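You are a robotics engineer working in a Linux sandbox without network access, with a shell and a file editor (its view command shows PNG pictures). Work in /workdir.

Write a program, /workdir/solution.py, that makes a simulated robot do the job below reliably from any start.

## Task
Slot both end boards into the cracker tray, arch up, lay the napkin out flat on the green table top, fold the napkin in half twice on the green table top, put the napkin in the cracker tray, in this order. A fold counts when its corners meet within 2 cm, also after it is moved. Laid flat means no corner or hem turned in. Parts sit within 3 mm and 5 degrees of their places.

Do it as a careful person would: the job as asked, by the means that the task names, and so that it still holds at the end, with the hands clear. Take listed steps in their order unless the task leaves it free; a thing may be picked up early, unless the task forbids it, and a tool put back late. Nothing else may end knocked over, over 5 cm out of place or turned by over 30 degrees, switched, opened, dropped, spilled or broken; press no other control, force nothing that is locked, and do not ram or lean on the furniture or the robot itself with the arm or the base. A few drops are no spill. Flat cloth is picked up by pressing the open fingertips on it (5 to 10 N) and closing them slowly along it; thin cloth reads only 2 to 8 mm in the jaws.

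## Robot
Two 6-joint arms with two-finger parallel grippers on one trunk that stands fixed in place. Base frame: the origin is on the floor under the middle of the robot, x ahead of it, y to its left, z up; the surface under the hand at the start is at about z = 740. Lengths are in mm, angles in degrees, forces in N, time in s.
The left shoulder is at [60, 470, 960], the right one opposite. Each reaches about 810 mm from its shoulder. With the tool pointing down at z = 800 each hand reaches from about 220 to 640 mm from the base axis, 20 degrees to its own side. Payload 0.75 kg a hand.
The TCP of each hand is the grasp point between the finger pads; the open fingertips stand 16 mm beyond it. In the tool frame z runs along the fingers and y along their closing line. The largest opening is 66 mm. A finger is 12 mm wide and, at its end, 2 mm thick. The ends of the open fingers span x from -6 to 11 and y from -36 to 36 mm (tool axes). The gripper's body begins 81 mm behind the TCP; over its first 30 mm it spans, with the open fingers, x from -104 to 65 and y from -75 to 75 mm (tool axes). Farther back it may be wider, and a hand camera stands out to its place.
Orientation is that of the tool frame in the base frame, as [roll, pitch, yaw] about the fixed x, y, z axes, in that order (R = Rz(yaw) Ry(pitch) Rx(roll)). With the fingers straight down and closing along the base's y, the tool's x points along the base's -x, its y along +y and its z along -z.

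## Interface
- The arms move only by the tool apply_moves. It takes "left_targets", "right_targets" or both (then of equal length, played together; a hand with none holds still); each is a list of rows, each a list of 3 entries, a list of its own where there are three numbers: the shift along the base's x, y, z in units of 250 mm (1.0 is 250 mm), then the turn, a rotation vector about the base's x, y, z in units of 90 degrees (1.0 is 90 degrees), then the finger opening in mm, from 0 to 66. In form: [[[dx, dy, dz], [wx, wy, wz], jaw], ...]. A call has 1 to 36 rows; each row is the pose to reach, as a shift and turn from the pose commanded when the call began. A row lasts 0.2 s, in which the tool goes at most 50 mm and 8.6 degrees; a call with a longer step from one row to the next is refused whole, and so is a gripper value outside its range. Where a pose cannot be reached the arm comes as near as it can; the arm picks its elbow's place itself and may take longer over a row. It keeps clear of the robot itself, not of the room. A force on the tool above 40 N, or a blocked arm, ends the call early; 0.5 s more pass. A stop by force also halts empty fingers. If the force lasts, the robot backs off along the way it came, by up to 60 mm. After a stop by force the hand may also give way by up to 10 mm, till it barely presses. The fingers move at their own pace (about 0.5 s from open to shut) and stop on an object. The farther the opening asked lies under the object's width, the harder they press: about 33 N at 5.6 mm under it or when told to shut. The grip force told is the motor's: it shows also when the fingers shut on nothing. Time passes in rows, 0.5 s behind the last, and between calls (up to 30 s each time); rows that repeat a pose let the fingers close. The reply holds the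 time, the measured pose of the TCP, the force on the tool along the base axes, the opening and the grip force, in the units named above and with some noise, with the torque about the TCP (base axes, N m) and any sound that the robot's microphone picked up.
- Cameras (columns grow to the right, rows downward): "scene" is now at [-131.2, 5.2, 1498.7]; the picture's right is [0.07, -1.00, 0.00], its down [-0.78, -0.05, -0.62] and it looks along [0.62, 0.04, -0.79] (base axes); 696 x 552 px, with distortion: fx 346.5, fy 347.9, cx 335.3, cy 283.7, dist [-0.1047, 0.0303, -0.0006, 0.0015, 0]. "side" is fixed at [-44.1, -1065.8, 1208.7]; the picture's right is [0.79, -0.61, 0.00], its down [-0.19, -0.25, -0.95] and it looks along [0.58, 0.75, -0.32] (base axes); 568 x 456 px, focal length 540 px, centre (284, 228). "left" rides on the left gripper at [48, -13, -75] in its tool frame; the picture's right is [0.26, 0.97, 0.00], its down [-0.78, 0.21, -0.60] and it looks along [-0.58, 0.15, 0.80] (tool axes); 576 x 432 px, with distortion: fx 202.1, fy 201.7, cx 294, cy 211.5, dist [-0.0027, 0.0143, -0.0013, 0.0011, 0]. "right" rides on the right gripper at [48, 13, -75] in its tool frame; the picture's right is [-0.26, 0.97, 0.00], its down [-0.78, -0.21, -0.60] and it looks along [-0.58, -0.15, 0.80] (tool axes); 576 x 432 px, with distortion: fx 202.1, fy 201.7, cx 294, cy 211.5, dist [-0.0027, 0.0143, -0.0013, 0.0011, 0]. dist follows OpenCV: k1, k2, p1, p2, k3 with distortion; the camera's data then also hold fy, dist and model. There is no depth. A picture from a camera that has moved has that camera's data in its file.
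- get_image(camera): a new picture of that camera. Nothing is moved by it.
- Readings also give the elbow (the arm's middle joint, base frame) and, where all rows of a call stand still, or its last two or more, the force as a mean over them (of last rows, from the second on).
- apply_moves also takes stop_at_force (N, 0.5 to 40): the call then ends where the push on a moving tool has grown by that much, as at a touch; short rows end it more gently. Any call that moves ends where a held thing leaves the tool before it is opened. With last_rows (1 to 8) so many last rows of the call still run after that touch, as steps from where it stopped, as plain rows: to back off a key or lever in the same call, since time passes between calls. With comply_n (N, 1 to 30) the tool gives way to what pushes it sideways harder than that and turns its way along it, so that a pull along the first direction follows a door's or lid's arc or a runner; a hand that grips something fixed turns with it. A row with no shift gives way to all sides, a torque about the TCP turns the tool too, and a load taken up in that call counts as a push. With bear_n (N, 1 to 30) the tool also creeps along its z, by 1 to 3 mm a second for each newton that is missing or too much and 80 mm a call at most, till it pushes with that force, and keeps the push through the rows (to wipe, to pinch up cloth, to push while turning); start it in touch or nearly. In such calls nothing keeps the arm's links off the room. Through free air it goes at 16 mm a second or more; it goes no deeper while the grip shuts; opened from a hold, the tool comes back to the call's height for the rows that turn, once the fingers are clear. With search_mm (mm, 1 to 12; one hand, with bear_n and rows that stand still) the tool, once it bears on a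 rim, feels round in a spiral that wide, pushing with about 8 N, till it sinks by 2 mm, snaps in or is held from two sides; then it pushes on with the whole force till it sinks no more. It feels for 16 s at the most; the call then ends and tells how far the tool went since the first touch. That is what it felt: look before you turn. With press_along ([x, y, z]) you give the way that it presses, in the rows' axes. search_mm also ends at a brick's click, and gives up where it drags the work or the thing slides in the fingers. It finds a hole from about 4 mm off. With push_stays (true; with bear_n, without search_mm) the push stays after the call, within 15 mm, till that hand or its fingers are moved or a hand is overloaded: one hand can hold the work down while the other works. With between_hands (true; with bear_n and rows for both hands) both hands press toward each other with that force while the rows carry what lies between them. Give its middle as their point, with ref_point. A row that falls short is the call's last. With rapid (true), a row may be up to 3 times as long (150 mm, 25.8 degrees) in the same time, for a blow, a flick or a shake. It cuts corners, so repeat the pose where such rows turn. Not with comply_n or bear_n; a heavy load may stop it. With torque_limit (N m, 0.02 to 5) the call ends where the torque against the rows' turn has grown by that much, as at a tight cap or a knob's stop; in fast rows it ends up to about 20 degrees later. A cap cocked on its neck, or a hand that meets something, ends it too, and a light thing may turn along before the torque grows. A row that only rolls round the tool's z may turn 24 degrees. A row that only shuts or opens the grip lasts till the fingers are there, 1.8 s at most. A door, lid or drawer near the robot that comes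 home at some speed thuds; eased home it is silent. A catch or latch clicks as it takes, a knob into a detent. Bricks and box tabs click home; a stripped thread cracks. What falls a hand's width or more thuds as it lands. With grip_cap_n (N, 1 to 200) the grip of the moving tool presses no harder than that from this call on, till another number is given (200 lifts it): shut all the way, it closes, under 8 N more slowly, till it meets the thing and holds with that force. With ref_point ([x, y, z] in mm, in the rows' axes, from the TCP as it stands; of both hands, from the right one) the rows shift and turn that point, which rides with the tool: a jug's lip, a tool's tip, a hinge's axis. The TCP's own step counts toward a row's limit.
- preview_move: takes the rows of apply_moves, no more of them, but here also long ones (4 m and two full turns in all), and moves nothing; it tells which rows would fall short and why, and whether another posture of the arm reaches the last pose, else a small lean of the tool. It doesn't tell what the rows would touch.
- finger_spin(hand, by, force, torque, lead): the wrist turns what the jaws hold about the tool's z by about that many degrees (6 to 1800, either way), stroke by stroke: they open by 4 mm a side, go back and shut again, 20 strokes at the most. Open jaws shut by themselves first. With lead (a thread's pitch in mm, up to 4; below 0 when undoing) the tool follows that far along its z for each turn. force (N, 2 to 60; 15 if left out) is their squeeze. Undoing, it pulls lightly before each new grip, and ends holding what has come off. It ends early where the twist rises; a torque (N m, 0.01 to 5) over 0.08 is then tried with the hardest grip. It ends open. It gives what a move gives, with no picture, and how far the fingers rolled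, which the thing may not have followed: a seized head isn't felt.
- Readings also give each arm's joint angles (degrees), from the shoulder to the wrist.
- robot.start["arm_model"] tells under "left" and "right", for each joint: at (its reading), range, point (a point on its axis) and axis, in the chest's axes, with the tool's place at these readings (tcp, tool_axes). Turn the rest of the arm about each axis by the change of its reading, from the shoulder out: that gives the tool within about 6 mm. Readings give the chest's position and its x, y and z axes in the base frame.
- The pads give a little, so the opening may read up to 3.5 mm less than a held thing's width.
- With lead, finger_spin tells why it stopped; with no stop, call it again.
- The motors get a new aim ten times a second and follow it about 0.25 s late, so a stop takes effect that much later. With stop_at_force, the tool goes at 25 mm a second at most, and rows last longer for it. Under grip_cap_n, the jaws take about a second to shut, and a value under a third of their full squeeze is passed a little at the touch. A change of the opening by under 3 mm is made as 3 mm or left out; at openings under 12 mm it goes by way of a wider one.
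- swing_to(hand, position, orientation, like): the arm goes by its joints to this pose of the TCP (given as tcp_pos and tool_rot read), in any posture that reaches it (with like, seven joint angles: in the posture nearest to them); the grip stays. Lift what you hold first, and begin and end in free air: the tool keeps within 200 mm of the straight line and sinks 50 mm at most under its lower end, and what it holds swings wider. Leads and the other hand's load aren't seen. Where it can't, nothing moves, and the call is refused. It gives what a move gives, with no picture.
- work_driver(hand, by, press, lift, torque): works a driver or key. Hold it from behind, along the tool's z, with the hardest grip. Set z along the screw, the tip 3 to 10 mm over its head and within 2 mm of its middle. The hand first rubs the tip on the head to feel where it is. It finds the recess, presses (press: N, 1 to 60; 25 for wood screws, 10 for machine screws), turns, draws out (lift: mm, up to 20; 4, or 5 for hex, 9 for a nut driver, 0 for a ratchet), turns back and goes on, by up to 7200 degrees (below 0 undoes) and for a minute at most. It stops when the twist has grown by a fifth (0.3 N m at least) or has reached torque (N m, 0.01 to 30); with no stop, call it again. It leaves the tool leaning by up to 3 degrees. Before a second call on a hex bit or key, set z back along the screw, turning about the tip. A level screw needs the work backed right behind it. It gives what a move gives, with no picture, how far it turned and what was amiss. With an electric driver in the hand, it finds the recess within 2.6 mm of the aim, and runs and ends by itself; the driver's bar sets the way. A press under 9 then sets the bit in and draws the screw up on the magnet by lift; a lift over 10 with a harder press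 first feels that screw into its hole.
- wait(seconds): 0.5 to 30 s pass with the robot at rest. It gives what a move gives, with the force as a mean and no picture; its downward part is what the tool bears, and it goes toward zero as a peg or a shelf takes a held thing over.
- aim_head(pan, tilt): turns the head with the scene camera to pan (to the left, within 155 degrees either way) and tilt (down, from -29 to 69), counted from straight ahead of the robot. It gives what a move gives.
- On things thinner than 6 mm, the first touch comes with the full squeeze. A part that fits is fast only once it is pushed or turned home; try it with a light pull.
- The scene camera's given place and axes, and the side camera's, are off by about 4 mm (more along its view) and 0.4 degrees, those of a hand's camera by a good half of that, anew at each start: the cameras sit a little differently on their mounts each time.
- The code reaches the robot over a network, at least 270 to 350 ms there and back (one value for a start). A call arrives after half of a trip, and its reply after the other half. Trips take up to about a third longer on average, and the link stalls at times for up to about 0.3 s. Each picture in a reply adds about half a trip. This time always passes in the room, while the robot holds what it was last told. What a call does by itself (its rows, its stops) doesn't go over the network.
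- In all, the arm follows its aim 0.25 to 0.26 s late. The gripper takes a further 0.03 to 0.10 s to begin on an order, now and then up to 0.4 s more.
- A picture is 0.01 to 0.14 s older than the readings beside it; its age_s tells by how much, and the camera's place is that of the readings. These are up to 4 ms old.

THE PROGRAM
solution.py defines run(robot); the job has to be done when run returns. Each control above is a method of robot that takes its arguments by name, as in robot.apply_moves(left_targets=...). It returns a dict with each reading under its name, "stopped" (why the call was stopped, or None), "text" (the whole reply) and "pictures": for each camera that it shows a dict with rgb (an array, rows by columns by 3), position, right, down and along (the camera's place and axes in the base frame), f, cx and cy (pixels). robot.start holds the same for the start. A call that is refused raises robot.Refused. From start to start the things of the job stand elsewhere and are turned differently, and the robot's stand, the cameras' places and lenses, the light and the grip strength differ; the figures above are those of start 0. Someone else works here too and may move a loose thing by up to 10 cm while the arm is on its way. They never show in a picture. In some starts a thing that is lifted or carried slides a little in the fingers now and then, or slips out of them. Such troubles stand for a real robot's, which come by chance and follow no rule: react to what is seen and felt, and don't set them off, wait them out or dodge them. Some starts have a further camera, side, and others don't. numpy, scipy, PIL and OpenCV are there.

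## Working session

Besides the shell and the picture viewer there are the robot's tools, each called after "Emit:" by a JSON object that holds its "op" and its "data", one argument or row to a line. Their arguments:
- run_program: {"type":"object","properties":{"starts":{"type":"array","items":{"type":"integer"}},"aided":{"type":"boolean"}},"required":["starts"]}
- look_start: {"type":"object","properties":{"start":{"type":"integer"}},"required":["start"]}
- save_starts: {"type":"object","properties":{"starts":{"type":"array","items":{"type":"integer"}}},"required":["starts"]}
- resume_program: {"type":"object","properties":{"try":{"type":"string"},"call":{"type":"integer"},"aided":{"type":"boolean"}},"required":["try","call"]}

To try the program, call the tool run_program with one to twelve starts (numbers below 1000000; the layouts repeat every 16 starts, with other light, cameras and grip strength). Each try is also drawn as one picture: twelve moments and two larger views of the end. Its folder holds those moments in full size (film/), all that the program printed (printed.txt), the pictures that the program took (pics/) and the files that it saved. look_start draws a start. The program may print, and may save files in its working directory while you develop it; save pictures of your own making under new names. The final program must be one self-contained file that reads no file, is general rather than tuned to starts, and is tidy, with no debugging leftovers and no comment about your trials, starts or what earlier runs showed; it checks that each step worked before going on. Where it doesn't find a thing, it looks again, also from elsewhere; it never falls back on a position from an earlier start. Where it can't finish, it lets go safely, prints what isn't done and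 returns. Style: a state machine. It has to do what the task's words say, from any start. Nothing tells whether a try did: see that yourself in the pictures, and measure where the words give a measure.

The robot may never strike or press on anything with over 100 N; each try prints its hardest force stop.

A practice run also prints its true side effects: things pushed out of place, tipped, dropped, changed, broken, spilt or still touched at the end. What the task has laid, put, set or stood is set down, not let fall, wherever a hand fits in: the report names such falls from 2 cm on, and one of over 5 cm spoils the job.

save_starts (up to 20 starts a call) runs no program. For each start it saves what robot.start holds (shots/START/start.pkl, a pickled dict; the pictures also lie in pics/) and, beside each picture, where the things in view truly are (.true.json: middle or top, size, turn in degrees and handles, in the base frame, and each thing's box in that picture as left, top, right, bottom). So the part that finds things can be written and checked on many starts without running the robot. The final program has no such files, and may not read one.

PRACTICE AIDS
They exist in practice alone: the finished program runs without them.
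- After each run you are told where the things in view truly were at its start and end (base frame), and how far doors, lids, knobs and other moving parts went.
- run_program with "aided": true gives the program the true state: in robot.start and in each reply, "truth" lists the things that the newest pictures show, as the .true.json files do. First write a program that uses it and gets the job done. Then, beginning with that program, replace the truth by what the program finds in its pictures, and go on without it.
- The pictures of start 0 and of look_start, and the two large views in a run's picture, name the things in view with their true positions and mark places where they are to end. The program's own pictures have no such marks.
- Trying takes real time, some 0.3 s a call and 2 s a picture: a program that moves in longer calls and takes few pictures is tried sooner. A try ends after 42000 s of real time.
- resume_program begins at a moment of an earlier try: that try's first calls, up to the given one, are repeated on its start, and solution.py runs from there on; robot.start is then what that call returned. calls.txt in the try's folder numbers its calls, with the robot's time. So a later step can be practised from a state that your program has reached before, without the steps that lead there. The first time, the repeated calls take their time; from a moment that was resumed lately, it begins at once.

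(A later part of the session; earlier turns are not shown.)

```bash
cd /workdir; cat src/a_geom.py src/b_fit.py src/c_robot.py
```

```text
"""Assembles the cracker tray, lays the napkin flat, folds it twice and puts it in the tray."""
import itertools
import math

import cv2
import numpy as np
from scipy import ndimage, optimize, spatial
from scipy.spatial.transform import Rotation

# ---------------------------------------------------------------- geometry (mm, degrees)

TABLE_Z = 740.0
UP = np.array([0.0, 0.0, 1.0])


def unit(v):
    v = np.asarray(v, float)
    return v / max(np.linalg.norm(v), 1e-9)


def heading(angle):
    """Level unit vector at this angle from the base's x."""
    return np.array([math.cos(math.radians(angle)), math.sin(math.radians(angle)), 0.0])


def bearing(v):
    return math.degrees(math.atan2(v[1], v[0]))


def wrap(angle, period=360.0):
    return (angle + period / 2) % period - period / 2


def turn(vector):
    """Rotation matrix of a rotation vector."""
    return cv2.Rodrigues(np.radians(np.asarray(vector, float)))[0]


def turn_vector(matrix):
    return Rotation.from_matrix(matrix).as_rotvec(degrees=True)


def rot_x(angle):
    c, s = math.cos(math.radians(angle)), math.sin(math.radians(angle))
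    return np.array([[1, 0, 0], [0, c, -s], [0, s, c]])


def rot_y(angle):
    c, s = math.cos(math.radians(angle)), math.sin(math.radians(angle))
    return np.array([[c, 0, s], [0, 1, 0], [-s, 0, c]])


def rot_z(angle):
    c, s = math.cos(math.radians(angle)), math.sin(math.radians(angle))
    return np.array([[c, -s, 0], [s, c, 0], [0, 0, 1]])


def pose(position=(0, 0, 0), rotation=None):
    out = np.eye(4)
    out[:3, 3] = position
    if rotation is not None:
        out[:3, :3] = rotation
    return out


def inverse(T):
    return pose(-T[:3, :3].T @ T[:3, 3], T[:3, :3].T)


def apply(T, points):
    return np.asarray(points, float) @ T[:3, :3].T + T[:3, 3]


def shifted(T, shift):
    return pose(T[:3, 3] + shift, T[:3, :3])


def blend(A, B, part):
    """The pose this part of the way from A to B."""
    swing = turn_vector(B[:3, :3] @ A[:3, :3].T)
    return pose(A[:3, 3] + part * (B[:3, 3] - A[:3, 3]), turn(part * swing) @ A[:3, :3])


def apart(A, B):
    """Distance and angle between two poses."""
    return np.linalg.norm(A[:3, 3] - B[:3, 3]), np.linalg.norm(turn_vector(A[:3, :3] @ B[:3, :3].T))


def yaw_of(T):
    return bearing(T[:3, 0])


# ---------------------------------------------------------------- arm kinematics

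SHOULDER = {"left": np.array([60.0, 470.0, 960.0]), "right": np.array([60.0, -470.0, 960.0])}
UPPER_ARM = np.array([60.0, 0.0, 300.0])
FOREARM, WRIST_TO_TCP, TIP = 300.0, 199.7, 16.0
JOINT_LOW = np.array([-175.0, -104.0, 14.0, -175.0, -105.0, -175.0])
JOINT_HIGH = np.array([175.0, 70.0, 178.0, 175.0, 126.0, 175.0])


def forward(hand, q):
    upper = rot_z(q[0]) @ rot_y(q[1])
    fore = upper @ rot_y(q[2])
    tool = fore @ rot_z(q[3]) @ rot_y(q[4]) @ rot_z(q[5])
    return pose(SHOULDER[hand] + upper @ UPPER_ARM + FOREARM * fore[:, 2] + WRIST_TO_TCP * tool[:, 2], tool)


def joints_for(hand, T):
    """Joint angles (elbow up, wrist unflipped) for a tool pose, or None beyond the arm's length."""
    wrist = T[:3, 3] - WRIST_TO_TCP * T[:3, 2] - SHOULDER[hand]
    upper, crank = np.linalg.norm(UPPER_ARM), math.degrees(math.atan2(UPPER_ARM[0], UPPER_ARM[2]))
    cosine = (wrist @ wrist - upper ** 2 - FOREARM ** 2) / (2 * upper * FOREARM)
    if abs(cosine) > 1:
        return None
    bend = math.acos(cosine)
    rise = math.atan2(math.hypot(wrist[0], wrist[1]), wrist[2]) - math.atan2(
        FOREARM * math.sin(bend), upper + FOREARM * cosine)
    q = [bearing(wrist), math.degrees(rise) - crank, math.degrees(bend) + crank]
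    M = (rot_z(q[0]) @ rot_y(q[1] + q[2])).T @ T[:3, :3]
    return np.array(q + [bearing(M[:, 2]), math.degrees(math.acos(np.clip(M[2, 2], -1, 1))),
                         bearing([-M[2, 0], M[2, 1]])])


# ---------------------------------------------------------------- pictures and fitting of solid models

class Play:
    """An unknown small shift and turn, and how large (mm, degrees) it may be."""

    def __init__(self, shift=0.0, twist=0.0):
        self.spread = np.maximum(np.r_[np.broadcast_to(shift, 3), np.broadcast_to(twist, 3)], 1e-3)
        self.change, self.error = np.zeros(6), self.spread

    @property
    def matrix(self):
        return pose(self.change[:3], turn(self.change[3:]))


class Frame:
    """A pose to be estimated: a guess in its parent's axes, and the play that it has."""

    def __init__(self, guess, play=None, parent=None):
        self.guess, self.play, self.parent = guess, play, parent

    @property
    def local(self):
        return self.guess if self.play is None else self.guess @ self.play.matrix

    @property
    def world(self):
        return self.local if self.parent is None else self.parent.world @ self.local

    def chain(self):
        """This frame and its ancestors, as far as they have play."""
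        return [self] * (self.play is not None) + ([] if self.parent is None else self.parent.chain())


class Shot:
    """One picture, its lens and the frame of its camera."""

    def __init__(self, picture, frame):
        self.frame = frame
        self.rgb = np.asarray(picture["rgb"], np.float32)
        self.focal = np.array([picture["f"], picture.get("fy", picture["f"])], float)
        self.centre = np.array([picture["cx"], picture["cy"]], float)
        self.dist = np.asarray(picture.get("dist", np.zeros(5)), float)
        self.hand = None
        self.hidden = np.zeros(self.rgb.shape[:2], np.uint8)
        self.smooth = cv2.GaussianBlur(self.rgb, (0, 0), 0.7)
        log = np.log(self.smooth + 4)
        red, yellow, light = log[..., 0] - log[..., 1], log[..., 1] - log[..., 2], self.smooth[..., 1]
        lit = light > 45
        green = lit & (red < np.percentile(red[lit], 2) + 0.07) if lit.any() else ~lit
        self.table_rgb = np.median(self.smooth[green], axis=0)
        self.red = red - np.median(red[green])
        self.yellow = yellow - np.median(yellow[green])
        self.light = light / np.median(light[green])

    def lens(self, local):
        """Pixels of points given in the camera's axes."""
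        x, y = (local[..., :2] / np.maximum(local[..., 2:], 1.0)).T
        k1, k2, p1, p2, _ = self.dist
        r = np.minimum(x * x + y * y, 3.5)
        k = 1 + k1 * r + k2 * r * r
        bent = [x * k + 2 * p1 * x * y + p2 * (r + 2 * x * x), y * k + 2 * p2 * x * y + p1 * (r + 2 * y * y)]
        return np.array(bent).T * self.focal + self.centre

    def pixels(self, points):
        return self.lens(apply(inverse(self.frame.world), points))

    def rays(self, pixels):
        K = np.array([[self.focal[0], 0, self.centre[0]], [0, self.focal[1], self.centre[1]], [0, 0, 1]])
        flat = cv2.undistortPoints(np.asarray(pixels, float).reshape(-1, 1, 2), K, self.dist)[:, 0]
        return np.c_[flat, np.ones(len(flat))] @ self.frame.world[:3, :3].T

    def on_level(self, pixels, z=TABLE_Z):
        eye, rays = self.frame.world[:3, 3], self.rays(pixels)
        return eye + rays * ((z - eye[2]) / np.minimum(rays[:, 2], -1e-3))[:, None]

    def sample(self, image, pixels, outside=0):
        pixels = np.asarray(pixels, np.float32)
        return cv2.remap(image, pixels[..., 0], pixels[..., 1], cv2.INTER_LINEAR,
                         borderMode=cv2.BORDER_CONSTANT, borderValue=outside)

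    def clear(self, pixels):
        """Which of these pixels lie in the picture and are not covered by the robot."""
        return self.sample(self.hidden, pixels, 255) == 0

    def hide(self, points, margin):
        """Marks the outline of a convex part of the robot as covered."""
        local = apply(inverse(self.frame.world), points)
        ahead, behind = local[local[:, 2] > 12], local[local[:, 2] <= 12]
        if not len(ahead):
            return
        local = np.vstack([ahead] + [a + (behind - a) * (a[2] - 12) / (a[2] - behind[:, 2:]) for a in ahead])
        hull = cv2.convexHull(np.clip(self.lens(local), -30000, 30000).astype(np.int32))
        cv2.fillConvexPoly(self.hidden, hull, 255)
        cv2.polylines(self.hidden, [hull], True, 255, 2 * margin)

    def trim_hidden(self):
        """Frees the marked pixels that plainly do not show the robot's dark grey."""
        red = cv2.GaussianBlur(self.red, (0, 0), 1.0)
        grey = (self.hidden > 0) & ((np.abs(red - 0.16) < 0.115) | (self.light < 0.13))
        self.hidden &= 255 * grown(grown(grey, -2), 5).astype(np.uint8)


def grown(mask, cells):
    """The mask grown, or shrunk, by this many cells."""
    disc = cv2.getStructuringElement(cv2.MORPH_ELLIPSE, (2 * round(abs(cells)) + 1,) * 2)
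    return (cv2.dilate if cells > 0 else cv2.erode)(mask.astype(np.uint8), disc) > 0


def box(xs, ys, zs):
    return np.array([[x, y, z] for x in xs for y in ys for z in zs], float)


class Solid:
    """A union of convex parts, with points spread along its edges."""

    def __init__(self, parts, pitch=5.0, above=-np.inf):
        self.parts, self.planes, ends = parts, [], []
        for part in parts:
            hull = spatial.ConvexHull(part)
            self.planes.append(np.unique(hull.equations.round(6), axis=0))
            for i, others in enumerate(hull.neighbors):
                for j in others:
                    if j > i and hull.equations[i, :3] @ hull.equations[j, :3] < 0.995:
                        ends.append(part[np.intersect1d(hull.simplices[i], hull.simplices[j])])
        points, along = [], []
        for a, b in ends:
            length = np.linalg.norm(b - a)
            count = max(int(length / pitch), 2 if length > 7 else 1)
            points += [a + (b - a) * (k + 0.5) / count for k in range(count)]
            along += [unit(b - a)] * count
        points, along = np.array(points), np.array(along)
        first = np.array([unit(np.cross(a, [0.31, 0.57, 0.76])) for a in along])
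        filled = sum(self.distance(points + 0.2 * (math.cos(a) * first + math.sin(a) * np.cross(along, first))) < 0
                     for a in np.arange(48) * math.pi / 24 + 0.01) / 48
        ridge = (filled < 0.485) & (points[:, 2] > above)
        self.points, self.along = points[ridge], along[ridge]

    def distance(self, points):
        """How far, at least, each point lies outside the solid."""
        return np.min([(points @ p[:, :3].T + p[:, 3]).max(axis=1) for p in self.planes], axis=0)

    def depth(self, eye, rays):
        """For each ray the multiple of it at which it enters the solid (inf where it misses)."""
        nearest = np.full(len(rays), np.inf)
        for planes in self.planes:
            rate = rays @ planes[:, :3].T
            rate[np.abs(rate) < 1e-9] = 1e-9
            cross = -(planes[:, :3] @ eye + planes[:, 3]) / rate
            enter = np.where(rate < 0, cross, 0).max(axis=1)
            leave = np.where(rate > 0, cross, np.inf).min(axis=1)
            nearest = np.where(enter < leave, np.minimum(nearest, enter), nearest)
        return nearest


class Body:
    """A solid at a frame."""

    def __init__(self, solid, frame):
        self.solid, self.frame = solid, frame

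    def depth(self, eye, rays):
        back = inverse(self.frame.world)
        return self.solid.depth(apply(back, eye), rays @ back[:3, :3].T)

    def clearance(self, points):
        return self.solid.distance(apply(inverse(self.frame.world), points)).min()


class Edges:
    """The edge points of a body that one picture can show, and where the picture has them."""

    def __init__(self, shot, body, scene):
        self.shot, self.body = shot, body
        T, camera = body.frame.world, shot.frame.world
        points, eye = apply(T, body.solid.points), camera[:3, 3]
        along = body.solid.along @ T[:3, :3].T
        rays, at = points - eye, shot.pixels(points)
        tangent = shot.pixels(points + along) - at
        stretch = np.linalg.norm(tangent, axis=1)
        keep = (rays @ camera[:3, 2] > 15) & shot.clear(at[None])[0]
        keep &= stretch > 0.25 * shot.focal[0] / np.linalg.norm(rays, axis=1)
        keep &= np.min([b.depth(eye, rays) for b in scene], axis=0) > 1 - 0.6 / np.linalg.norm(rays, axis=1)
        self.local, self.at = body.solid.points[keep], at[keep]
        self.tangent = tangent[keep] / stretch[keep, None]
        self.normal = self.tangent[:, ::-1] * [1, -1]
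        self.density = np.minimum(stretch[keep] * 2.5, 1.0)
        self.scene, self.found, self.weight = scene, self.at, np.zeros(len(self.at))

    def profiles(self, image, steps):
        spots = self.at[:, None] + steps[None, :, None] * self.normal[:, None]
        values = sum(self.shot.sample(image, spots + k * self.tangent[:, None]) for k in (-1, 0, 1)) / 3
        return values, self.shot.clear(spots)

    def seek_outline(self, reach, likeness):
        """Finds where the outline leaves the body's colour."""
        eye = self.shot.frame.world[:3, 3]
        free = [np.isinf(np.min([b.depth(eye, self.shot.rays(self.at + side * 2.0 * self.normal))
                                 for b in self.scene], axis=0)) for side in (1, -1)]
        self.normal = self.normal * np.where(free[0], 1, -1)[:, None]
        steps = np.arange(-reach - 3, reach + 3.1)
        values, clear = self.profiles(likeness, steps)
        drop = ndimage.correlate1d(values, np.array([1, 1, 1, 0, -1, -1, -1]) / 3, axis=1)
        drop = np.where(ndimage.minimum_filter1d(clear, 7, axis=1), drop, 0)[:, 3:-3]
        best = np.argmax(drop * (1 - 0.4 * (steps[3:-3] / reach) ** 2), axis=1)
        self.found = self.at + steps[3:-3][best, None] * self.normal
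        self.weight = (free[0] != free[1]) * (drop[np.arange(len(best)), best] > 0.35) * self.density

    def seek_edge(self, reach):
        """Finds the nearest clear step in colour or brightness."""
        steps = np.arange(-reach - 1.0, reach + 1.01, 0.5)
        values, clear = self.profiles(self.shot.smooth, steps)
        step = (values[:, 2:] - values[:, :-2]) / (np.median(values[..., 1], axis=1)[:, None, None] + 30)
        size = np.sqrt(step.mean(axis=2) ** 2 + 4 * (step[..., 0] - step[..., 1]) ** 2)
        left, mid, right = size[:, :-2], size[:, 1:-1], size[:, 2:]
        peak = (mid > left) & (mid >= right) & ndimage.minimum_filter1d(clear, 5, axis=1)[:, 2:-2]
        offset = steps[2:-2] + 0.25 * (right - left) / np.maximum(2 * mid - left - right, 1e-6)
        score = np.where(peak, np.sqrt(mid) / (1 + (offset / (0.6 * reach)) ** 2), 0)
        rows, best = np.arange(len(score)), np.argmax(score, axis=1)
        self.found = self.at + np.where(peak, offset, 0)[rows, best, None] * self.normal
        self.weight = peak[rows, best] * np.clip((mid[rows, best] - 0.015) / 0.05, 0, 1) * self.density

    def misses(self):
        at = self.shot.pixels(apply(self.body.frame.world, self.local))
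        return np.sum((at - self.found) * self.normal, axis=1)

    def agreement(self, within=0.8):
        """The share of the edge points that the picture confirms."""
        hit = (self.weight > 0.3 * self.density) & (np.abs(self.misses()) < within)
< truncated lines 353-365 >
...turn(frame.play.change[3:]).T
                J[:, k + 3:k + 6] += sign * np.radians(np.cross(points - T[:3, 3], pull) @ T[:3, :3])
        return J


def adjust(measures, scale):
    """Takes up the plays so that the measures' misses (of about this size in pixels) get least."""
    plays = list(dict.fromkeys(f.play for m in measures for f in m.shot.frame.chain() + m.body.frame.chain()))
    if not plays:
        return
    prior = 1 / np.concatenate([p.spread for p in plays]) ** 2
    for _ in range(4):
        H, g = np.diag(prior), prior * np.concatenate([p.change for p in plays])
        for measure in measures:
            miss, J = measure.misses(), measure.slopes(plays)
            weight = measure.weight / (1 + (miss / scale) ** 2) ** 2 / (1.5 * scale) ** 2
            H, g = H + J.T @ (J * weight[:, None]), g + J.T @ (weight * miss)
        doubt = np.linalg.inv(H)
        for play, step, error in zip(plays, (doubt @ g).reshape(-1, 6), np.sqrt(np.diag(doubt)).reshape(-1, 6)):
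            play.change, play.error = play.change - step, error


def wood_likeness(shot):
    return np.clip((shot.red - 0.10) / 0.18, 0, 1)


def board_likeness(shot):
    return wood_likeness(shot) * np.clip((0.8 - shot.light) / 0.25, 0, 1)


def finger_likeness(shot):
    return np.clip((0.62 - shot.light) / 0.25, 0, 1)


def fit(shots, bodies, others=(), outline=(), edge=(3, 2, 1.5), likeness=wood_likeness):
    """Fits the bodies to the pictures: first by their outlines, then by all edges, within these reaches."""
    scene, measures = list(bodies) + list(others), []
    for coarse, reach in [(True, r) for r in outline] + [(False, r) for r in edge]:
        measures = [m for m in (Edges(s, b, scene) for s in shots for b in bodies) if len(m.at)]
        for measure in measures:
            if coarse:
                measure.seek_outline(reach, likeness(measure.shot))
            else:
                measure.seek_edge(reach)
        adjust(measures, reach * (0.6 if coarse else 0.4))
    found = {(m.shot, m.body): m.agreement() for m in measures}
    return np.array([[found.get((s, b), 0.0) for b in bodies] for s in shots])


# ---------------------------------------------------------------- the robot

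class Setback(Exception):
    """A step did not work out; the state machine looks again and decides what to do."""


JOINT_AXES = (2, 1, 1, 2, 1, 2)
JOINT_GIVE = np.array([0.046, 0.016, 0.021, 0.0, 0.0, 0.0])
PAD_X = 4.2
CAMERA_AT = np.array([48.0, 0.0, -75.0])
BLADE = np.vstack([box([-1.0, 9.4], [0.0, 0.8], [TIP]),
                   [[-17.2, 4.4, -30], [22.5, 4.4, -30], [-13.0, 20.0, -30], [17.4, 23.5, -30]]])
FINGER_COVER = [np.vstack([box([-1, 10], [0, 2], [TIP]), box([-25], [6, 12], [-54]),
                           box([22], [4, 24], [-32]), box([24], [4, 30], [-62])]),
                np.vstack([box([-25, 22], [6, 58], [-70, -40]), box([31], [8, 44], [-70, -46])])]
HAND_COVER = [box([-35, 65], [-78, 78], [-125, -68]), box([-110, 40], [-35, 35], [-215, -100])]


def command_for(q, side):
    """What the soft joints must be told so as to stand at q, on this side (-1 to 1) of their dead bands."""
    upper = rot_y(q[1])
    fore = upper @ rot_y(q[2])
    levers = np.array([upper[0] @ UPPER_ARM, FOREARM * fore[0, 2],
                       WRIST_TO_TCP * (fore @ rot_z(q[3]) @ rot_y(q[4]))[0, 2]]) / FOREARM
    shoulder, elbow = levers @ [1.0, 0.7, 0.3], levers @ [0.0, 1.0, 0.45]
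    return q - [0, shoulder, 0.68 * elbow, 0, 0, 0] + side * [0.25, 0.18 + 0.43 * abs(shoulder), 0.5, 0.15, 0.22, 0.2]


def finger_parts(parts, gap):
    return [(part + [0, gap / 2, 0]) * [1, side, 1] for side in (1, -1) for part in parts]


def tool_pose(point, yaw, lean=0.0, toward=None):
    """The tool with its x toward the bearing yaw and its fingers leaning toward another (or the same) bearing."""
    toward = yaw if toward is None else toward
    return pose(point, turn(-heading(toward + 90) * lean) @ rot_z(yaw + 180) @ rot_y(180))


def tool_yaw(T):
    """The yaw that tool_pose was given for this pose."""
    axis = np.cross(T[:3, 2], -UP)
    return yaw_of(turn(unit(axis) * math.degrees(math.acos(np.clip(-T[2, 2], -1, 1)))) @ T[:3, :3])


def viewing_pose(target, eye, yaw, slant=0.0):
    """The tool with its camera at eye and the target this many degrees off the fingers' line, toward the tool's -x."""
    start = tool_pose((0, 0, 0), yaw, -slant, yaw + 180)[:3, :3]
    have, want = start @ rot_y(-slant)[:, 2], unit(np.asarray(target) - eye)
    rotation = turn(unit(np.cross(have, want)) * math.degrees(math.acos(np.clip(have @ want, -1, 1)))) @ start
    return pose(eye - rotation @ CAMERA_AT, rotation)


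def camera_pose(picture):
    u, _, v = np.linalg.svd(np.column_stack([picture["right"], picture["down"], picture["along"]]))
    return pose(picture["position"], u @ v)


class Arm:
    """One arm: its readings, and what is known about the errors in them."""

    def __init__(self, name, reply):
        self.name, self.jaw = name, 66.0
        self.offsets, self.mount = np.zeros(6), np.eye(4)
        self.side, self.floor, self.pressing = np.zeros(6), 0.0, False
        self.read(reply)

    def read(self, reply):
        rotation = Rotation.from_euler("xyz", reply[self.name + "_tool_rot"], degrees=True).as_matrix()
        self.reading = pose(reply[self.name + "_tcp_pos"], rotation)
        self.gap, self.force = reply[self.name + "_finger_gap"], np.array(reply[self.name + "_force"], float)
        told = np.delete(reply[self.name + "_joint angles"], 2) * ([-1, 1, 1, -1, 1, -1] if self.name == "left" else 1)
        exact = joints_for(self.name, self.reading)
        self.q = exact if exact is not None and np.abs(exact - told).max() < 1.5 else told

    @property
    def pose(self):
        return forward(self.name, self.q + self.offsets)

    @property
    def tip(self):
        return apply(self.pose, [PAD_X, 0, TIP])

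    def joints(self, T):
        q = joints_for(self.name, T)
        if q is None:
            raise Setback(f"a pose is out of the {self.name} arm's reach")
        return q - self.offsets

    def commanded(self):
        """The pose that the arm has been told, which lies inside the table while it bears on that."""
        if not self.pressing:
            return forward(self.name, command_for(self.q, self.side))
        levers = np.array([forward(self.name, self.q + step)[:3, 3] - self.reading[:3, 3] for step in np.eye(6)])
        return forward(self.name, command_for(self.q, np.zeros(6)) - JOINT_GIVE * (levers @ self.force))

    def lead(self, rows):
        """The poses to command for rows of (joint angles, opening), each joint led through its dead band."""
        last, commands = self.q, []
        for q, jaw in rows:
            push = np.clip(np.abs(q - last) / 0.08 - 0.5, 0, 1)
            self.side, last = self.side + push * (np.sign(q - last) - self.side), np.where(push > 0, q, last)
            commands.append((forward(self.name, command_for(q, self.side)), jaw))
        return commands

    def slack(self, T):
        """Degrees left to the nearest joint's end or the wrist's straight posture; below 0 out of reach."""
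        q = joints_for(self.name, T)
        if q is None:
            return -90.0
        q = q - self.offsets
        return min(np.min(q - JOINT_LOW), np.min(JOINT_HIGH - q), q[4] - 8.0)

    def nearest(self, T):
        """This pose, leaning outward as much as it takes to bring it within reach."""
        axis = -heading(bearing(T[:3, 3] - SHOULDER[self.name]) + 90)
        leaning = (pose(T[:3, 3], turn(axis * lean) @ T[:3, :3]) for lean in (0, 4, 8, -8, 14, -14, 22, 32))
        return next((P for P in leaning if self.slack(P) > 1), T)

    def route(self, A, B):
        """Poses from A to B that turn about the vertical, the way that the wrist allows."""
        a, b = self.joints(A), self.joints(B)
        likely = (b - a) @ [1, 0, 0, -0.5, 0, -1]
        swing, poses = likely + wrap(tool_yaw(B) - tool_yaw(A) - likely), [A]
        for part in (0.2, 0.4, 0.6, 0.8):
            T = blend(A @ pose(rotation=A[:3, :3].T @ rot_z(part * swing) @ A[:3, :3]),
                      B @ pose(rotation=B[:3, :3].T @ rot_z((part - 1) * swing) @ B[:3, :3]), part)
            inward, plain = heading(bearing(SHOULDER[self.name] - T[:3, 3])), a + part * (b - a)
            nearer = (shifted(T, inward * step) for step in (0, 15, 30, 60, 90))
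            poses.append(next((P for P in nearer if self.slack(P) > 1 and np.abs(self.joints(P) - plain).max() < 60),
                              forward(self.name, plain + self.offsets)))
        return poses + [B]

    def covers(self):
        """Convex hulls round the arm's links, in the base frame."""
        q = self.q + self.offsets
        upper = pose(SHOULDER[self.name], rot_z(q[0]) @ rot_y(q[1]))
        fore = upper @ pose(UPPER_ARM, rot_y(q[2]))
        return ([apply(upper, box([-35, 35], [-55, 55], [-60, 330])),
                 apply(fore, box([-35, 35], [-50, 50], [-90, 130])), apply(fore, box([-38, 38], [-35, 35], [130, 330]))]
                + [apply(self.pose, part) for part in HAND_COVER + finger_parts(FINGER_COVER, self.gap)])


class Rig:
    """Moves the arms to true poses and takes pictures with calibrated cameras."""

    def __init__(self, robot):
        self.robot = robot
        self.left, self.right = Arm("left", robot.start), Arm("right", robot.start)
        self.head_error, self.head_doubt = np.eye(4), (5.0, 0.4)

    def call(self, control, **arguments):
        try:
            reply = getattr(self.robot, control)(**arguments)
        except self.robot.Refused as refusal:
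            raise Setback(f"{control} was refused: {refusal}") from None
        if "left_tcp_pos" in reply:
            self.left.read(reply)
            self.right.read(reply)
        return reply

    def look(self, arm=None, shift=1.0, twist=0.4):
        """A picture from an arm's camera, or from the scene camera."""
        name = "scene" if arm is None else arm.name
        picture = self.call("get_image", camera=name)["pictures"][name]
        if arm is None:
            shot = Shot(picture, Frame(camera_pose(picture) @ self.head_error, Play(*self.head_doubt)))
        else:
            hand = Frame(arm.pose, Play(shift, twist))
            shot = Shot(picture, Frame(inverse(arm.reading) @ camera_pose(picture) @ arm.mount, parent=hand))
            shot.hand = hand
            for part in finger_parts(FINGER_COVER, arm.gap):
                shot.hide(apply(arm.pose, part), 3)
        for other in (self.left, self.right):
            for part in other.covers() if other is not arm else ():
                shot.hide(part, 2)
        shot.trim_hidden()
        return shot

    def play(self, tracks, **options):
        """Runs rows (joint angles, opening) per arm, with long steps parted and in as many calls as it takes."""
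        pressing, commands = "bear_n" in options, {}
        for arm in tracks:
            arm.pressing &= not pressing
            commands[arm], arm.pressing = [(arm.commanded(), arm.jaw)], pressing
        for rows in zip(*[arm.lead(rows) for arm, rows in tracks.items()]):
            count = math.ceil(max(np.max(np.divide(apart(done[-1][0], T), [48.0, 8.3]), initial=0.1)
                                  for done, (T, _) in zip(commands.values(), rows)))
            for done, (T, jaw) in zip(commands.values(), rows):
                done += [(blend(done[-1][0], T, (k + 1) / count), jaw) for k in range(count)]
        for first in range(0, max(map(len, commands.values())) - 1, 36):
            parts = {arm: rows[first:first + 37] for arm, rows in commands.items()}
            reply = self.call("apply_moves", **options, **{arm.name + "_targets": [
                [((T[:3, 3] - start[:3, 3]) / 250).tolist(), (turn_vector(T[:3, :3] @ start[:3, :3].T) / 90).tolist(), float(jaw)]
                for T, jaw in rows] for arm, ((start, _), *rows) in parts.items()})
            for arm, rows in parts.items():
                arm.jaw = rows[-1][1]
            if reply["stopped"] or any(apart(arm.reading, rows[-1][0])[0] > 70 for arm, rows in parts.items()):
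                break
        return reply

    def move(self, paths, jaw=None, speed=170.0, hold=0, by_joints=False, **options):
        """Moves arms together along paths of true poses, at this many mm a second at most."""
        paths = {arm: [arm.pose] + (path if isinstance(path, list) else [path]) for arm, path in paths.items()}
        tracks = {arm: [] for arm in paths}
        for leg in range(1, len(next(iter(paths.values())))):
            curves = {arm: self.curve(arm, *path[leg - 1:leg + 1], by_joints) for arm, path in paths.items()}
            count = max(self.row_count(arm, curve, speed) for arm, curve in curves.items())
            for arm, curve in curves.items():
                opening = arm.jaw if jaw is None else jaw.get(arm, arm.jaw) if isinstance(jaw, dict) else jaw
                tracks[arm] += [(curve((k + 1) / count), opening) for k in range(count)]
        return self.play({arm: rows + rows[-1:] * hold for arm, rows in tracks.items()}, **options)

    @staticmethod
    def curve(arm, A, B, by_joints):
        if by_joints:
            a, b = arm.joints(A), arm.joints(B)
            return lambda part: a + part * (b - a)
        return lambda part: arm.joints(blend(A, B, part))

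    @staticmethod
    def row_count(arm, curve, speed):
        poses = [forward(arm.name, curve(part)) for part in np.linspace(0, 1, 7)]
        length, angle = 6 * np.max([apart(a, b) for a, b in zip(poses, poses[1:])], axis=0)
        return max(math.ceil(length / min(speed * 0.2, 36.0)), math.ceil(angle / 6.2), 1)

    def settle(self, goals, within=1.5, tries=2):
        """Corrects the arms until they stand this close to their goals."""
        for _ in range(tries):
            off = {arm: T for arm, T in goals.items() if np.dot(apart(arm.pose, T), [1.0, 1.5]) > within}
            if off:
                self.move(off, speed=80)

    def travel(self, goals, jaw=None, height=900.0):
        """Takes arms to poses by way of a safe height."""
        paths = {}
        for arm, goal in goals.items():
            paths[arm] = arm.route(*(self.raised(arm, T, height) for T in (arm.pose, goal))) + [goal]
        reply = self.move(paths, jaw, by_joints=True)
        for arm, goal in goals.items():
            if reply["stopped"] or apart(arm.pose, goal)[0] > 30:
                raise Setback(f"the {arm.name} arm did not arrive")

    @staticmethod
    def raised(arm, T, height):
        for part in (1.0, 0.75, 0.5, 0.25):
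            higher = shifted(T, UP * part * max(height - T[2, 3], 0))
            if arm.slack(higher) > 0:
                return higher
        return T

    def grip(self, arms, jaw, **options):
        """Opens or shuts the fingers where the hands stand."""
        return self.play({arm: [(arm.q, jaw)] * 2 for arm in arms}, **options)
```

```bash
cd /workdir; cat src/d_survey.py src/e_reach.py
```

```text
# ---------------------------------------------------------------- the things, and finding them

WALL_TOP, TRAY_FLOOR, SLOT_Y, TRAY_INSIDE = 42.0, 8.0, 116.0, 104.0
BOARD_HALF, BOARD_HEIGHT, RACK_FLOOR, RACK_PITCH = 114.0, 58.0, 6.0, 22.0


def tray_parts():
    parts = [box([-125, 125], [-128, 128], [0, TRAY_FLOOR])]
    for sx in (1, -1):
        parts.append(box([115 * sx, 125 * sx], [-128, 128], [0, WALL_TOP]))
        for sy in (1, -1):
            for back, face, lip in ((128, 121.9, 123.9), (104, 110.1, 108.1)):
                xs = [107 * sx, 116 * sx]
                parts.append(np.vstack([box(xs, [back * sy, face * sy], [1, WALL_TOP - 6]),
                                        box(xs, [back * sy, lip * sy], [WALL_TOP])]))
    return parts


TRAY = Solid(tray_parts())
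BOARD = Solid([np.vstack([box([-BOARD_HALF, BOARD_HALF], [-5, 5], [0, 36]),
                          box([-50, 50], [-5, 5], [BOARD_HEIGHT])])], 4.0)
RACK = Solid([box([-60, 60], [-38, 38], [0, RACK_FLOOR])]
             + [box([-60, 60], ys, [0, 18]) for ys in ([-38, -28.3], [-15.7, 15.7], [28.3, 38])])


class Chart:
    """A level grid over the table, with rows along x and columns along y."""

    def __init__(self, x=(150, 1000), y=(-700, 750), cell=3.0):
        self.origin, self.cell = np.array([x[0], y[0]], float), cell
        self.x, self.y = np.meshgrid(np.arange(*x, cell), np.arange(*y, cell), indexing="ij")

    def pixels(self, shot, z):
        points = np.c_[self.x.ravel(), self.y.ravel(), np.full(self.x.size, z)]
        return shot.pixels(points).reshape(*self.x.shape, 2)

    def place(self, cells, z=TABLE_Z):
        """Base-frame points of (row, column) pairs."""
        cells = np.asarray(cells, float)
        return np.concatenate([self.origin + cells * self.cell, np.full(cells.shape[:-1] + (1,), z)], axis=-1)

    def cells(self, points):
        return (np.asarray(points, float)[..., :2] - self.origin) / self.cell

    def value(self, image, points):
        return ndimage.map_coordinates(np.asarray(image, np.float32), self.cells(points).T, order=1)

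    def polygon(self, points):
        """The cells within the convex hull of these points."""
        mask = np.zeros(self.x.shape, np.uint8)
        cv2.fillConvexPoly(mask, cv2.convexHull(np.round(self.cells(points)[:, ::-1] * 16).astype(np.int32)), 1, shift=4)
        return mask > 0


def patches(mask):
    """The connected parts of a mask, the largest first."""
    labels, count = ndimage.label(mask)
    sizes = np.bincount(labels.ravel(), minlength=count + 1)[1:]
    return [labels == k + 1 for k in np.argsort(-sizes)[:8]]


def green_likeness(shot):
    sunlight = 0.3 * np.clip(shot.yellow, 0, 0.2) + 0.1 * np.clip(shot.light - 1.15, 0, 0.3)
    return (np.clip((0.11 + sunlight - shot.red) / 0.04, 0, 1) * np.clip((shot.light - 0.3) / 0.1, 0, 1)
            * np.clip((shot.yellow + 0.2) / 0.06, 0, 1))


def table_region(shot, chart):
    """The bare green on the chart, and the whole table top that it spans."""
    pixels = chart.pixels(shot, TABLE_Z)
    green = ndimage.binary_opening((shot.sample(green_likeness(shot), pixels) > 0.5) & shot.clear(pixels), iterations=2)
    parts = patches(green)
    if not parts:
        raise Setback("the green table top is not in view")
    green = np.any([p for p in parts if p.sum() > 0.03 * parts[0].sum()], axis=0)
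    corners = cv2.boxPoints(cv2.minAreaRect(np.argwhere(green).astype(np.float32)))
    return green, chart.polygon(chart.place(corners))


def on_table(T, shift=15.0, twist=5.0):
    """A frame that is free to slide and turn on the table."""
    return Frame(pose([T[0, 3], T[1, 3], TABLE_Z], rot_z(yaw_of(T))), Play([shift, shift, 0], [0, 0, twist]))


def best_fit(shots, candidates, others=(), **options):
    """Fits each candidate list of bodies, leaving the cameras as they were; returns the best list and its agreement."""
    cameras, results = [shot.frame for shot in shots], []
    for bodies in candidates:
        for shot, camera in zip(shots, cameras):
            shot.frame = Frame(camera.world, camera.play and Play(camera.play.spread[:3], camera.play.spread[3:]))
        results.append((fit(shots, bodies, others, **options).mean(), bodies))
    for shot, camera in zip(shots, cameras):
        shot.frame = camera
    score, bodies = max(results, key=lambda result: result[0])
    return bodies, score


def rectangles(chart, votes, length, width, yaws):
    """(score, pose) of the best place at each yaw for a rectangle with votes inside it and none round it."""
    found, size = [], math.ceil((math.hypot(length, width) / 2 + 35) / chart.cell)
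    for yaw in yaws:
        grid = np.stack(np.mgrid[-size:size + 1, -size:size + 1], axis=-1) * chart.cell @ rot_z(yaw)[:2, :2]
        beyond = (np.abs(grid) - [length / 2, width / 2]).max(axis=-1)
        stencil = np.where(beyond < 0, 1.0, np.where(beyond < 23, -1.2, 0)).astype(np.float32)
        score = cv2.filter2D(votes.astype(np.float32), -1, stencil, borderType=cv2.BORDER_CONSTANT)
        found.append((score.max(), pose(chart.place(np.unravel_index(score.argmax(), score.shape)), rot_z(yaw))))
    return sorted(found, key=lambda item: -item[0])


def slot_pose(side):
    """A seated board in the tray's axes; side is -1 or 1 along the tray's y."""
    return pose([0, side * SLOT_Y, TRAY_FLOOR])


def tray_bodies(T, seated):
    """The tray near this pose, with boards in these slots."""
    frame = on_table(T)
    return [Body(TRAY, frame)] + [
        Body(BOARD, Frame(slot_pose(side), Play([0.7, 0.7, 0.2], [1, 0.1, 0.1]), frame)) for side in seated]


def find_tray(shot, seated=()):
    """The tray's pose from a picture of the whole table, or None."""
    chart = Chart(cell=5.0)
    table = ndimage.binary_dilation(table_region(shot, chart)[1], iterations=2)
    pixels = chart.pixels(shot, TABLE_Z + 20)
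    votes = np.where(shot.clear(pixels), (shot.sample(wood_likeness(shot), pixels) - 0.5) * table, 0)
    T = rectangles(chart, votes, 254, 254, range(0, 90, 5))[0][1]
    quarters = (0, 90, 180, 270) if len(seated) == 1 else (0, 90)
    candidates = [tray_bodies(T @ pose(rotation=rot_z(quarter)), seated) for quarter in quarters]
    bodies, score = best_fit([shot], candidates, outline=(10, 6, 3), edge=(2, 1.5))
    return bodies[0].frame.world if score > 0.5 else None


def rack_bodies(T, sides):
    """The rack near this pose, with a board in these of its slots (-1 and 1 along its y)."""
    frame = on_table(T, 20, 8)
    return [Body(RACK, frame)] + [
        Body(BOARD, Frame(pose([0, side * RACK_PITCH, RACK_FLOOR]), Play([8, 0.7, 0.1], [2, 0.1, 0.3]), frame))
        for side in sides]


def find_rack(shot, sides, tray):
    """The bodies of the rack and its boards (its y points away from the robot) beside the tray's, or None."""
    chart = Chart(cell=4.0)
    pixels = chart.pixels(shot, TABLE_Z + 35)
    table = table_region(shot, chart)[1] & ~chart.polygon(apply(tray[0].frame.world, box([-135, 135], [-140, 140], [0])))
    votes = np.where(shot.clear(pixels), np.where(table, shot.sample(board_likeness(shot), pixels), 0) - 0.35, 0)
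    candidates = []
    for _, T in rectangles(chart, votes, 215, 10 + 40 * len(sides), range(-180, 0, 6))[:2]:
        candidates += [rack_bodies(T @ pose([0, off - RACK_PITCH * np.mean(sides), 0]), sides) for off in (-10, 0, 10)]
    bodies, score = best_fit([shot], candidates, tray, outline=(8, 5, 3), edge=(2, 1.5))
    return bodies if score > 0.45 else None


def measure_mount(shot, arm):
    """Where the hand's camera sits, from the fingers' outline in its picture."""
    camera, hidden = shot.frame, shot.hidden
    shot.frame, shot.hidden = Frame(camera.guess, Play([1.6, 1.6, 3.0])), np.zeros_like(hidden)
    blades = [Body(Solid([part], 2.0, above=-14.0), Frame(pose())) for part in finger_parts([BLADE], arm.gap)]
    score = fit([shot], blades, outline=(14, 8, 4), edge=(2.5, 2), likeness=finger_likeness).mean()
    change, shot.frame, shot.hidden = shot.frame.play.change[:3], camera, hidden
    return change if score > 0.45 else None


def calibrate(rig, scene, views, tray):
    """Finds joint offsets and camera mounts from views of the tray; views are (arm, joint readings, shot, mount)."""
    joints = {arm: [Play(0, np.eye(3)[axis] * spread) for axis, spread in zip(JOINT_AXES, (1.2, 0.6, 0.6, 3, 2, 3))]
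              for arm in (rig.left, rig.right)}
    seen = {arm: [m for a, _, _, m in views if a is arm and m is not None] for arm in joints}
    mounts = {arm: (pose(np.median(seen[arm], axis=0)), Play([0.5, 0.5, 0.8], 0.25)) if seen[arm]
              else (pose(), Play([1.6, 1.6, 3.0], 0.25)) for arm in joints}
    body = Body(TRAY, on_table(tray))
    targets = []
    for arm, q, shot, _ in views:
        targets.append(shot.frame.world)
        links = [pose(SHOULDER[arm.name], rot_z(q[0])), pose((0, 0, 0), rot_y(q[1])), pose(UPPER_ARM, rot_y(q[2])),
                 pose(UP * FOREARM, rot_z(q[3])), pose((0, 0, 0), rot_y(q[4])), pose((0, 0, 0), rot_z(q[5]))]
        frame = None
        for link, play in zip(links, joints[arm]):
            frame = Frame(link, play, frame)
        hand = Frame(pose(UP * WRIST_TO_TCP), Play(0.5, 0.2), frame)
        shot.frame = Frame(shot.frame.guess @ mounts[arm][0], mounts[arm][1], hand)
    scene.frame = Frame(scene.frame.guess, Play([2.5, 2.5, 5.0], 0.3))
    shots = [shot for _, _, shot, _ in views]
    measures = []
    for shot, target in zip(shots, targets):
        chain, shot.frame = shot.frame, Frame(target)
        measures.append(Edges(shot, body, [body]))
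        measures[-1].seek_edge(2)
        shot.frame = chain
    for scale in (30, 8, 2):
        adjust(measures, scale)
    fit([scene], [Body(TRAY, Frame(body.frame.world))], outline=(5, 3), edge=())
    scores = fit([scene] + shots, [body], edge=(2, 1.5))
    if scores.min() < 0.4:
        raise Setback("the views of the tray do not agree")
    for arm in joints:
        arm.offsets = np.array([play.change[3 + axis] for axis, play in zip(JOINT_AXES, joints[arm])])
        arm.mount = mounts[arm][0] @ mounts[arm][1].matrix
    rig.head_error, rig.head_doubt = scene.frame.play.matrix, (1.0, 0.12)
    return body.frame.world


# ---------------------------------------------------------------- the table at one look, and where the hands can go

PLATFORM_X, PLATFORM_TOP, NEAREST_TOUCH, LOW_THINGS = 176.0, 828.0, 230.0, 68.0
DOWN = [0.0, 0.0, -1.0]
PINCH_GAP, STROKE_GAP = 46.0, 12.0


def tip_pose(point, yaw, lean=0.0, toward=None):
    """Like tool_pose, for the point between the fingertips."""
    return tool_pose(point, yaw, lean, toward) @ pose([-PAD_X, 0, -TIP])


def touch_pose(point, yaw, lean, toward, gap):
    """Like tool_pose, for the lowest part of the fingertips."""
    T = tool_pose((0, 0, 0), yaw, lean, toward)
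    return shifted(T, point - touch_of(T, gap))


def touch_of(T, gap=0.0):
    ends = apply(T, box([-1.0, 9.4], [-gap / 2, gap / 2], [TIP]))
    return ends[ends[:, 2] < ends[:, 2].min() + 0.3].mean(axis=0)


def tip_of(T):
    return apply(T, [PAD_X, 0, TIP])


def tilt_of(T):
    """By how many degrees the fingertip on the tool's +y side stands higher than the other."""
    return math.degrees(math.asin(T[2, 1]))


def about_tips(T, swing):
    """The pose turned about its fingertips by a rotation vector."""
    return pose(tip_of(T) + turn(swing) @ (T[:3, 3] - tip_of(T)), turn(swing) @ T[:3, :3])


def tipped(T, angle):
    """The pose with its tilt grown by this angle."""
    return about_tips(T, unit(np.cross(T[:3, 1], UP)) * angle)


def hand_points(gap):
    """Points on the outside of the hand behind the fingertips, in the tool's axes."""
    half, carriers = gap / 2, min(gap / 2 + 56, 75)
    return np.vstack([box([-8, 16], [-half - 11, half + 11], [-5]), box([-17, 23], [-half - 24, half + 24], [-30]),
                      box([-25, 31], [-carriers, 0, carriers], [-48]), box([70], [-25, 0, 25], [-72, -110]),
                      box([-35, 15, 62], [-76, -38, 0, 38, 76], [-78, -110]),
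                      box([-106, -70], [-35, 0, 35], [-92, -130, -170, -215])])


def depth_in(mask):
    """For each cell, how many cells it lies inside the mask; below 0 outside."""
    return ndimage.distance_transform_edt(mask) - ndimage.distance_transform_edt(~mask)


def cloth_mask(shot, chart, z, allowed):
    """The chart's cells that the gingham covers: its yellow checks and what is not green round them."""
    pixels = chart.pixels(shot, z)
    red, yellow, light = (shot.sample(image, pixels) for image in (shot.red, shot.yellow, shot.light))
    other = (red > 0.095) & (red < 0.42) & (light * np.exp(red) > 0.8) & shot.clear(pixels) & allowed
    checks = other & (yellow > 0.3)
    pale = other & (red < 0.24) & (light > 0.7)
    near = 18 / chart.cell
    other = grown(grown(other, 2), -2)
    parts = patches(grown(checks & grown(pale, near), 1.9 * near) & grown(other, -2))
    if not parts:
        return None
    core = max(parts, key=lambda part: np.sum(part & checks))
    if np.sum(core & checks) * chart.cell ** 2 < 250:
        return None
    return ndimage.binary_fill_holes(grown(core, 3) & other)


class Table:
    """The table top in a picture of the scene camera: the napkin, the free space and the height of all else."""

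    def __init__(self, shot, tray):
        self.chart = chart = Chart((60, 960), (-760, 760), 2.0)
        green, top = table_region(shot, chart)
        pixels = chart.pixels(shot, TABLE_Z)
        light, self.yellow = shot.sample(shot.light, pixels), shot.sample(shot.yellow, pixels)
        self.red = shot.sample(shot.rgb[..., 0], pixels) / shot.table_rgb[0]
        lit = (green & (light > 0.8)).sum(axis=1)
        self.near = chart.x[np.argmax(lit > 0.45 * np.maximum(green.sum(axis=1), 200)), 0]
        top &= chart.x >= self.near
        rim = apply(tray, box([-127, 127], [-130, 130], [0, 45]))
        beside = ~chart.polygon(np.vstack([rim, shot.on_level(shot.pixels(rim))]))
        self.cloth = cloth_mask(shot, chart, TABLE_Z + 1, grown(top, 12) & beside)
        free = green | ~shot.clear(pixels) | (False if self.cloth is None else grown(self.cloth, 4))
        free = grown(grown(free, 4), -4) & beside & top
        front = (chart.x < self.near + 8) & (chart.y < chart.y[top].max() - 10)
        self.berth = chart.cell * depth_in(free | front & beside)
        depth = chart.cell * ndimage.distance_transform_edt(~(free | front))
        paper = grown(grown(~free & (self.yellow < -0.09) & (light > 0.85), -3), 24)
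        height = np.where(paper | ~top, np.minimum(3.3 * depth, 280), np.minimum(8 * depth, LOW_THINGS))
        height[~beside] = LOW_THINGS
        height[chart.polygon(apply(tray, box([-112, 112], [-107, 107], [0])))] = TRAY_FLOOR
        height[chart.x < PLATFORM_X] = PLATFORM_TOP - TABLE_Z
        self.height = TABLE_Z + ndimage.maximum_filter(height, 7)

    def at(self, image, points):
        cells = np.clip(self.chart.cells(points).round().astype(int), 0, np.array(image.shape) - 1)
        return image[cells[..., 0], cells[..., 1]]

    def admits(self, T, gap):
        """Whether a hand at this pose keeps clear of the table and of what stands on it."""
        points = apply(T, hand_points(gap))
        return np.all(points[:, 2] > self.at(self.height, points) + 4)

    def crowding(self, points, margin, front):
        """By how many mm each set of points comes too near to other things, and reaches over this front line."""
        return (np.maximum(margin - self.at(self.berth, points).min(axis=-1), 0),
                np.maximum(front - points[..., 0].min(axis=-1), 0))

    def bears(self, arm, T, gap):
        """The arm's slack for setting the fingertips down in this pose; below 0 if it cannot."""
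        if tip_of(T)[0] < max(NEAREST_TOUCH, self.near + 4):
            return -1.0
        slack = min(arm.slack(T), arm.slack(shifted(T, UP * 45))) - 3
        return slack if slack < 0 or self.admits(T, gap) else -1.0

    def stances(self, arm, point, along, gap=PINCH_GAP):
        """(cost, pose) for both open fingertips on the table about a point, closing along a bearing."""
        found = []
        for yaw, lean in itertools.product((along + 90, along - 90), range(-45, 46, 5)):
            T = touch_pose(np.array([point[0], point[1], TABLE_Z]), yaw, lean, yaw, gap)
            slack = self.bears(arm, T, gap)
            if slack > 0:
                found.append(((lean / 25) ** 2 + effort(arm, T, slack), T))
        return found

    def holds(self, arm, point, yaw, aim, last, twist):
        """(cost, pose) for the shut fingertips at a point in the air, best pointing along aim, coming from the last pose."""
        found, outward = [], bearing(np.asarray(point) - SHOULDER[arm.name])
        roll, low, upright = arm.joints(last)[5], point[2] < TABLE_Z + 25, aim[2] < -0.99
        leans = [(0, 0, 0)] + [(0, lean, outward + side) for lean in range(8, 81, 8)
                               for side in (0, -35, 35, -70, 70, -120, 120, 180) if abs(side) < 60 or lean < 40]
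        if upright:
            leans += [(off, lean, yaw + off + side) for lean in range(6, 49, 6) for side in (0, 180)
                      for off in ({0, -twist, twist, -twist / 2, twist / 2} if low else (0,))]
        else:
            leans += [(0, lean, bearing(aim) + side) for lean in range(10, 51, 8) for side in (0, -20, 20)]
        for off, lean, toward in leans:
            T = tip_pose(point, yaw + off, lean, toward)
            slack = arm.slack(T)
            if slack > 4 and abs(arm.joints(T)[5] - roll) < 120 and self.admits(T, PINCH_GAP if low and upright else 12):
                found.append((math.degrees(math.acos(min(T[:3, 2] @ aim, 1))) / 30 + abs(off) / 40 + apart(T, last)[1] / 60
                              + max(14 - slack, 0) / 4 + 2 * (low and upright and askew(T)), T))
        return found

    def carry(self, start, stations, twist=0.0):
        """Paths of poses from the start poses through stations (per arm: fingertip point, yaw and aim), or None."""
        paths, last = {arm: [] for arm in start}, start
        for station in stations:
            found = best_together({arm: self.holds(arm, *station[arm], last[arm], twist) for arm in start}, 12)
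            if found is None or any(arm.slack(blend(last[arm], T, part)) < 1
                                    for arm, T in found[1].items() for part in (0.25, 0.5, 0.75)):
                return None
            last = found[1]
            for arm, T in last.items():
                paths[arm].append(T)
        return paths

    def strokes(self, arm, start, end):
        """(cost, first pose) for fingertips that slide over the table from one point to another."""
        found = []
        outward = bearing(max(start - SHOULDER[arm.name], end - SHOULDER[arm.name], key=np.linalg.norm))
        for off, lean, side in itertools.product((0, -40, 40, -80, 80), range(0, 55, 9), (0, -45, 45, 180)):
            first = touch_pose(start, outward + 180 + off, lean, outward + side, STROKE_GAP)
            slack = self.bears(arm, shifted(first, end - start), STROKE_GAP) if lean or not side else -1.0
            for part in (0, 0.5):
                slack = slack if slack < 0 else min(slack, self.bears(arm, shifted(first, part * (end - start)), STROKE_GAP))
            if slack > 0:
                found.append(((lean / 25) ** 2 + (off / 90) ** 2 + max(11 - slack, 0) / 6, first))
        return found


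def effort(arm, T, slack):
    """A cost for a pose near the end of the arm's reach or of its wrist's roll."""
    return max(11 - slack, 0) / 6 + (max(abs(arm.joints(T)[5]) - 100, 0) / 50) ** 2


def askew(T):
    return abs(tilt_of(T)) > 0.6


def hands_apart(poses, gap):
    if len(poses) < 2:
        return True
    wrists = [apply(T, box([0], [0], [-115, -145, -175, -WRIST_TO_TCP])) for T in poses]
    bodies = [apply(T, hand_points(gap)) for T in poses]
    return math.dist(wrists[0][-1], wrists[1][-1]) > 185 and all(spatial.distance.cdist(a, b).min() > least for a, b, least in (
        (*bodies, 34), (wrists[0], bodies[1], 63), (wrists[1], bodies[0], 63)))


def best_together(options, gap):
    """The cheapest (cost, pose per arm) of each arm's options with which the hands keep apart, or None."""
    lists = [sorted(found, key=lambda option: option[0])[:24] for found in options.values()]
    for choice in sorted(itertools.product(*lists), key=lambda choice: sum(option[0] for option in choice)):
        if hands_apart([option[1] for option in choice], gap):
            return sum(option[0] for option in choice), {arm: option[1] for arm, option in zip(options, choice)}
    return None
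```

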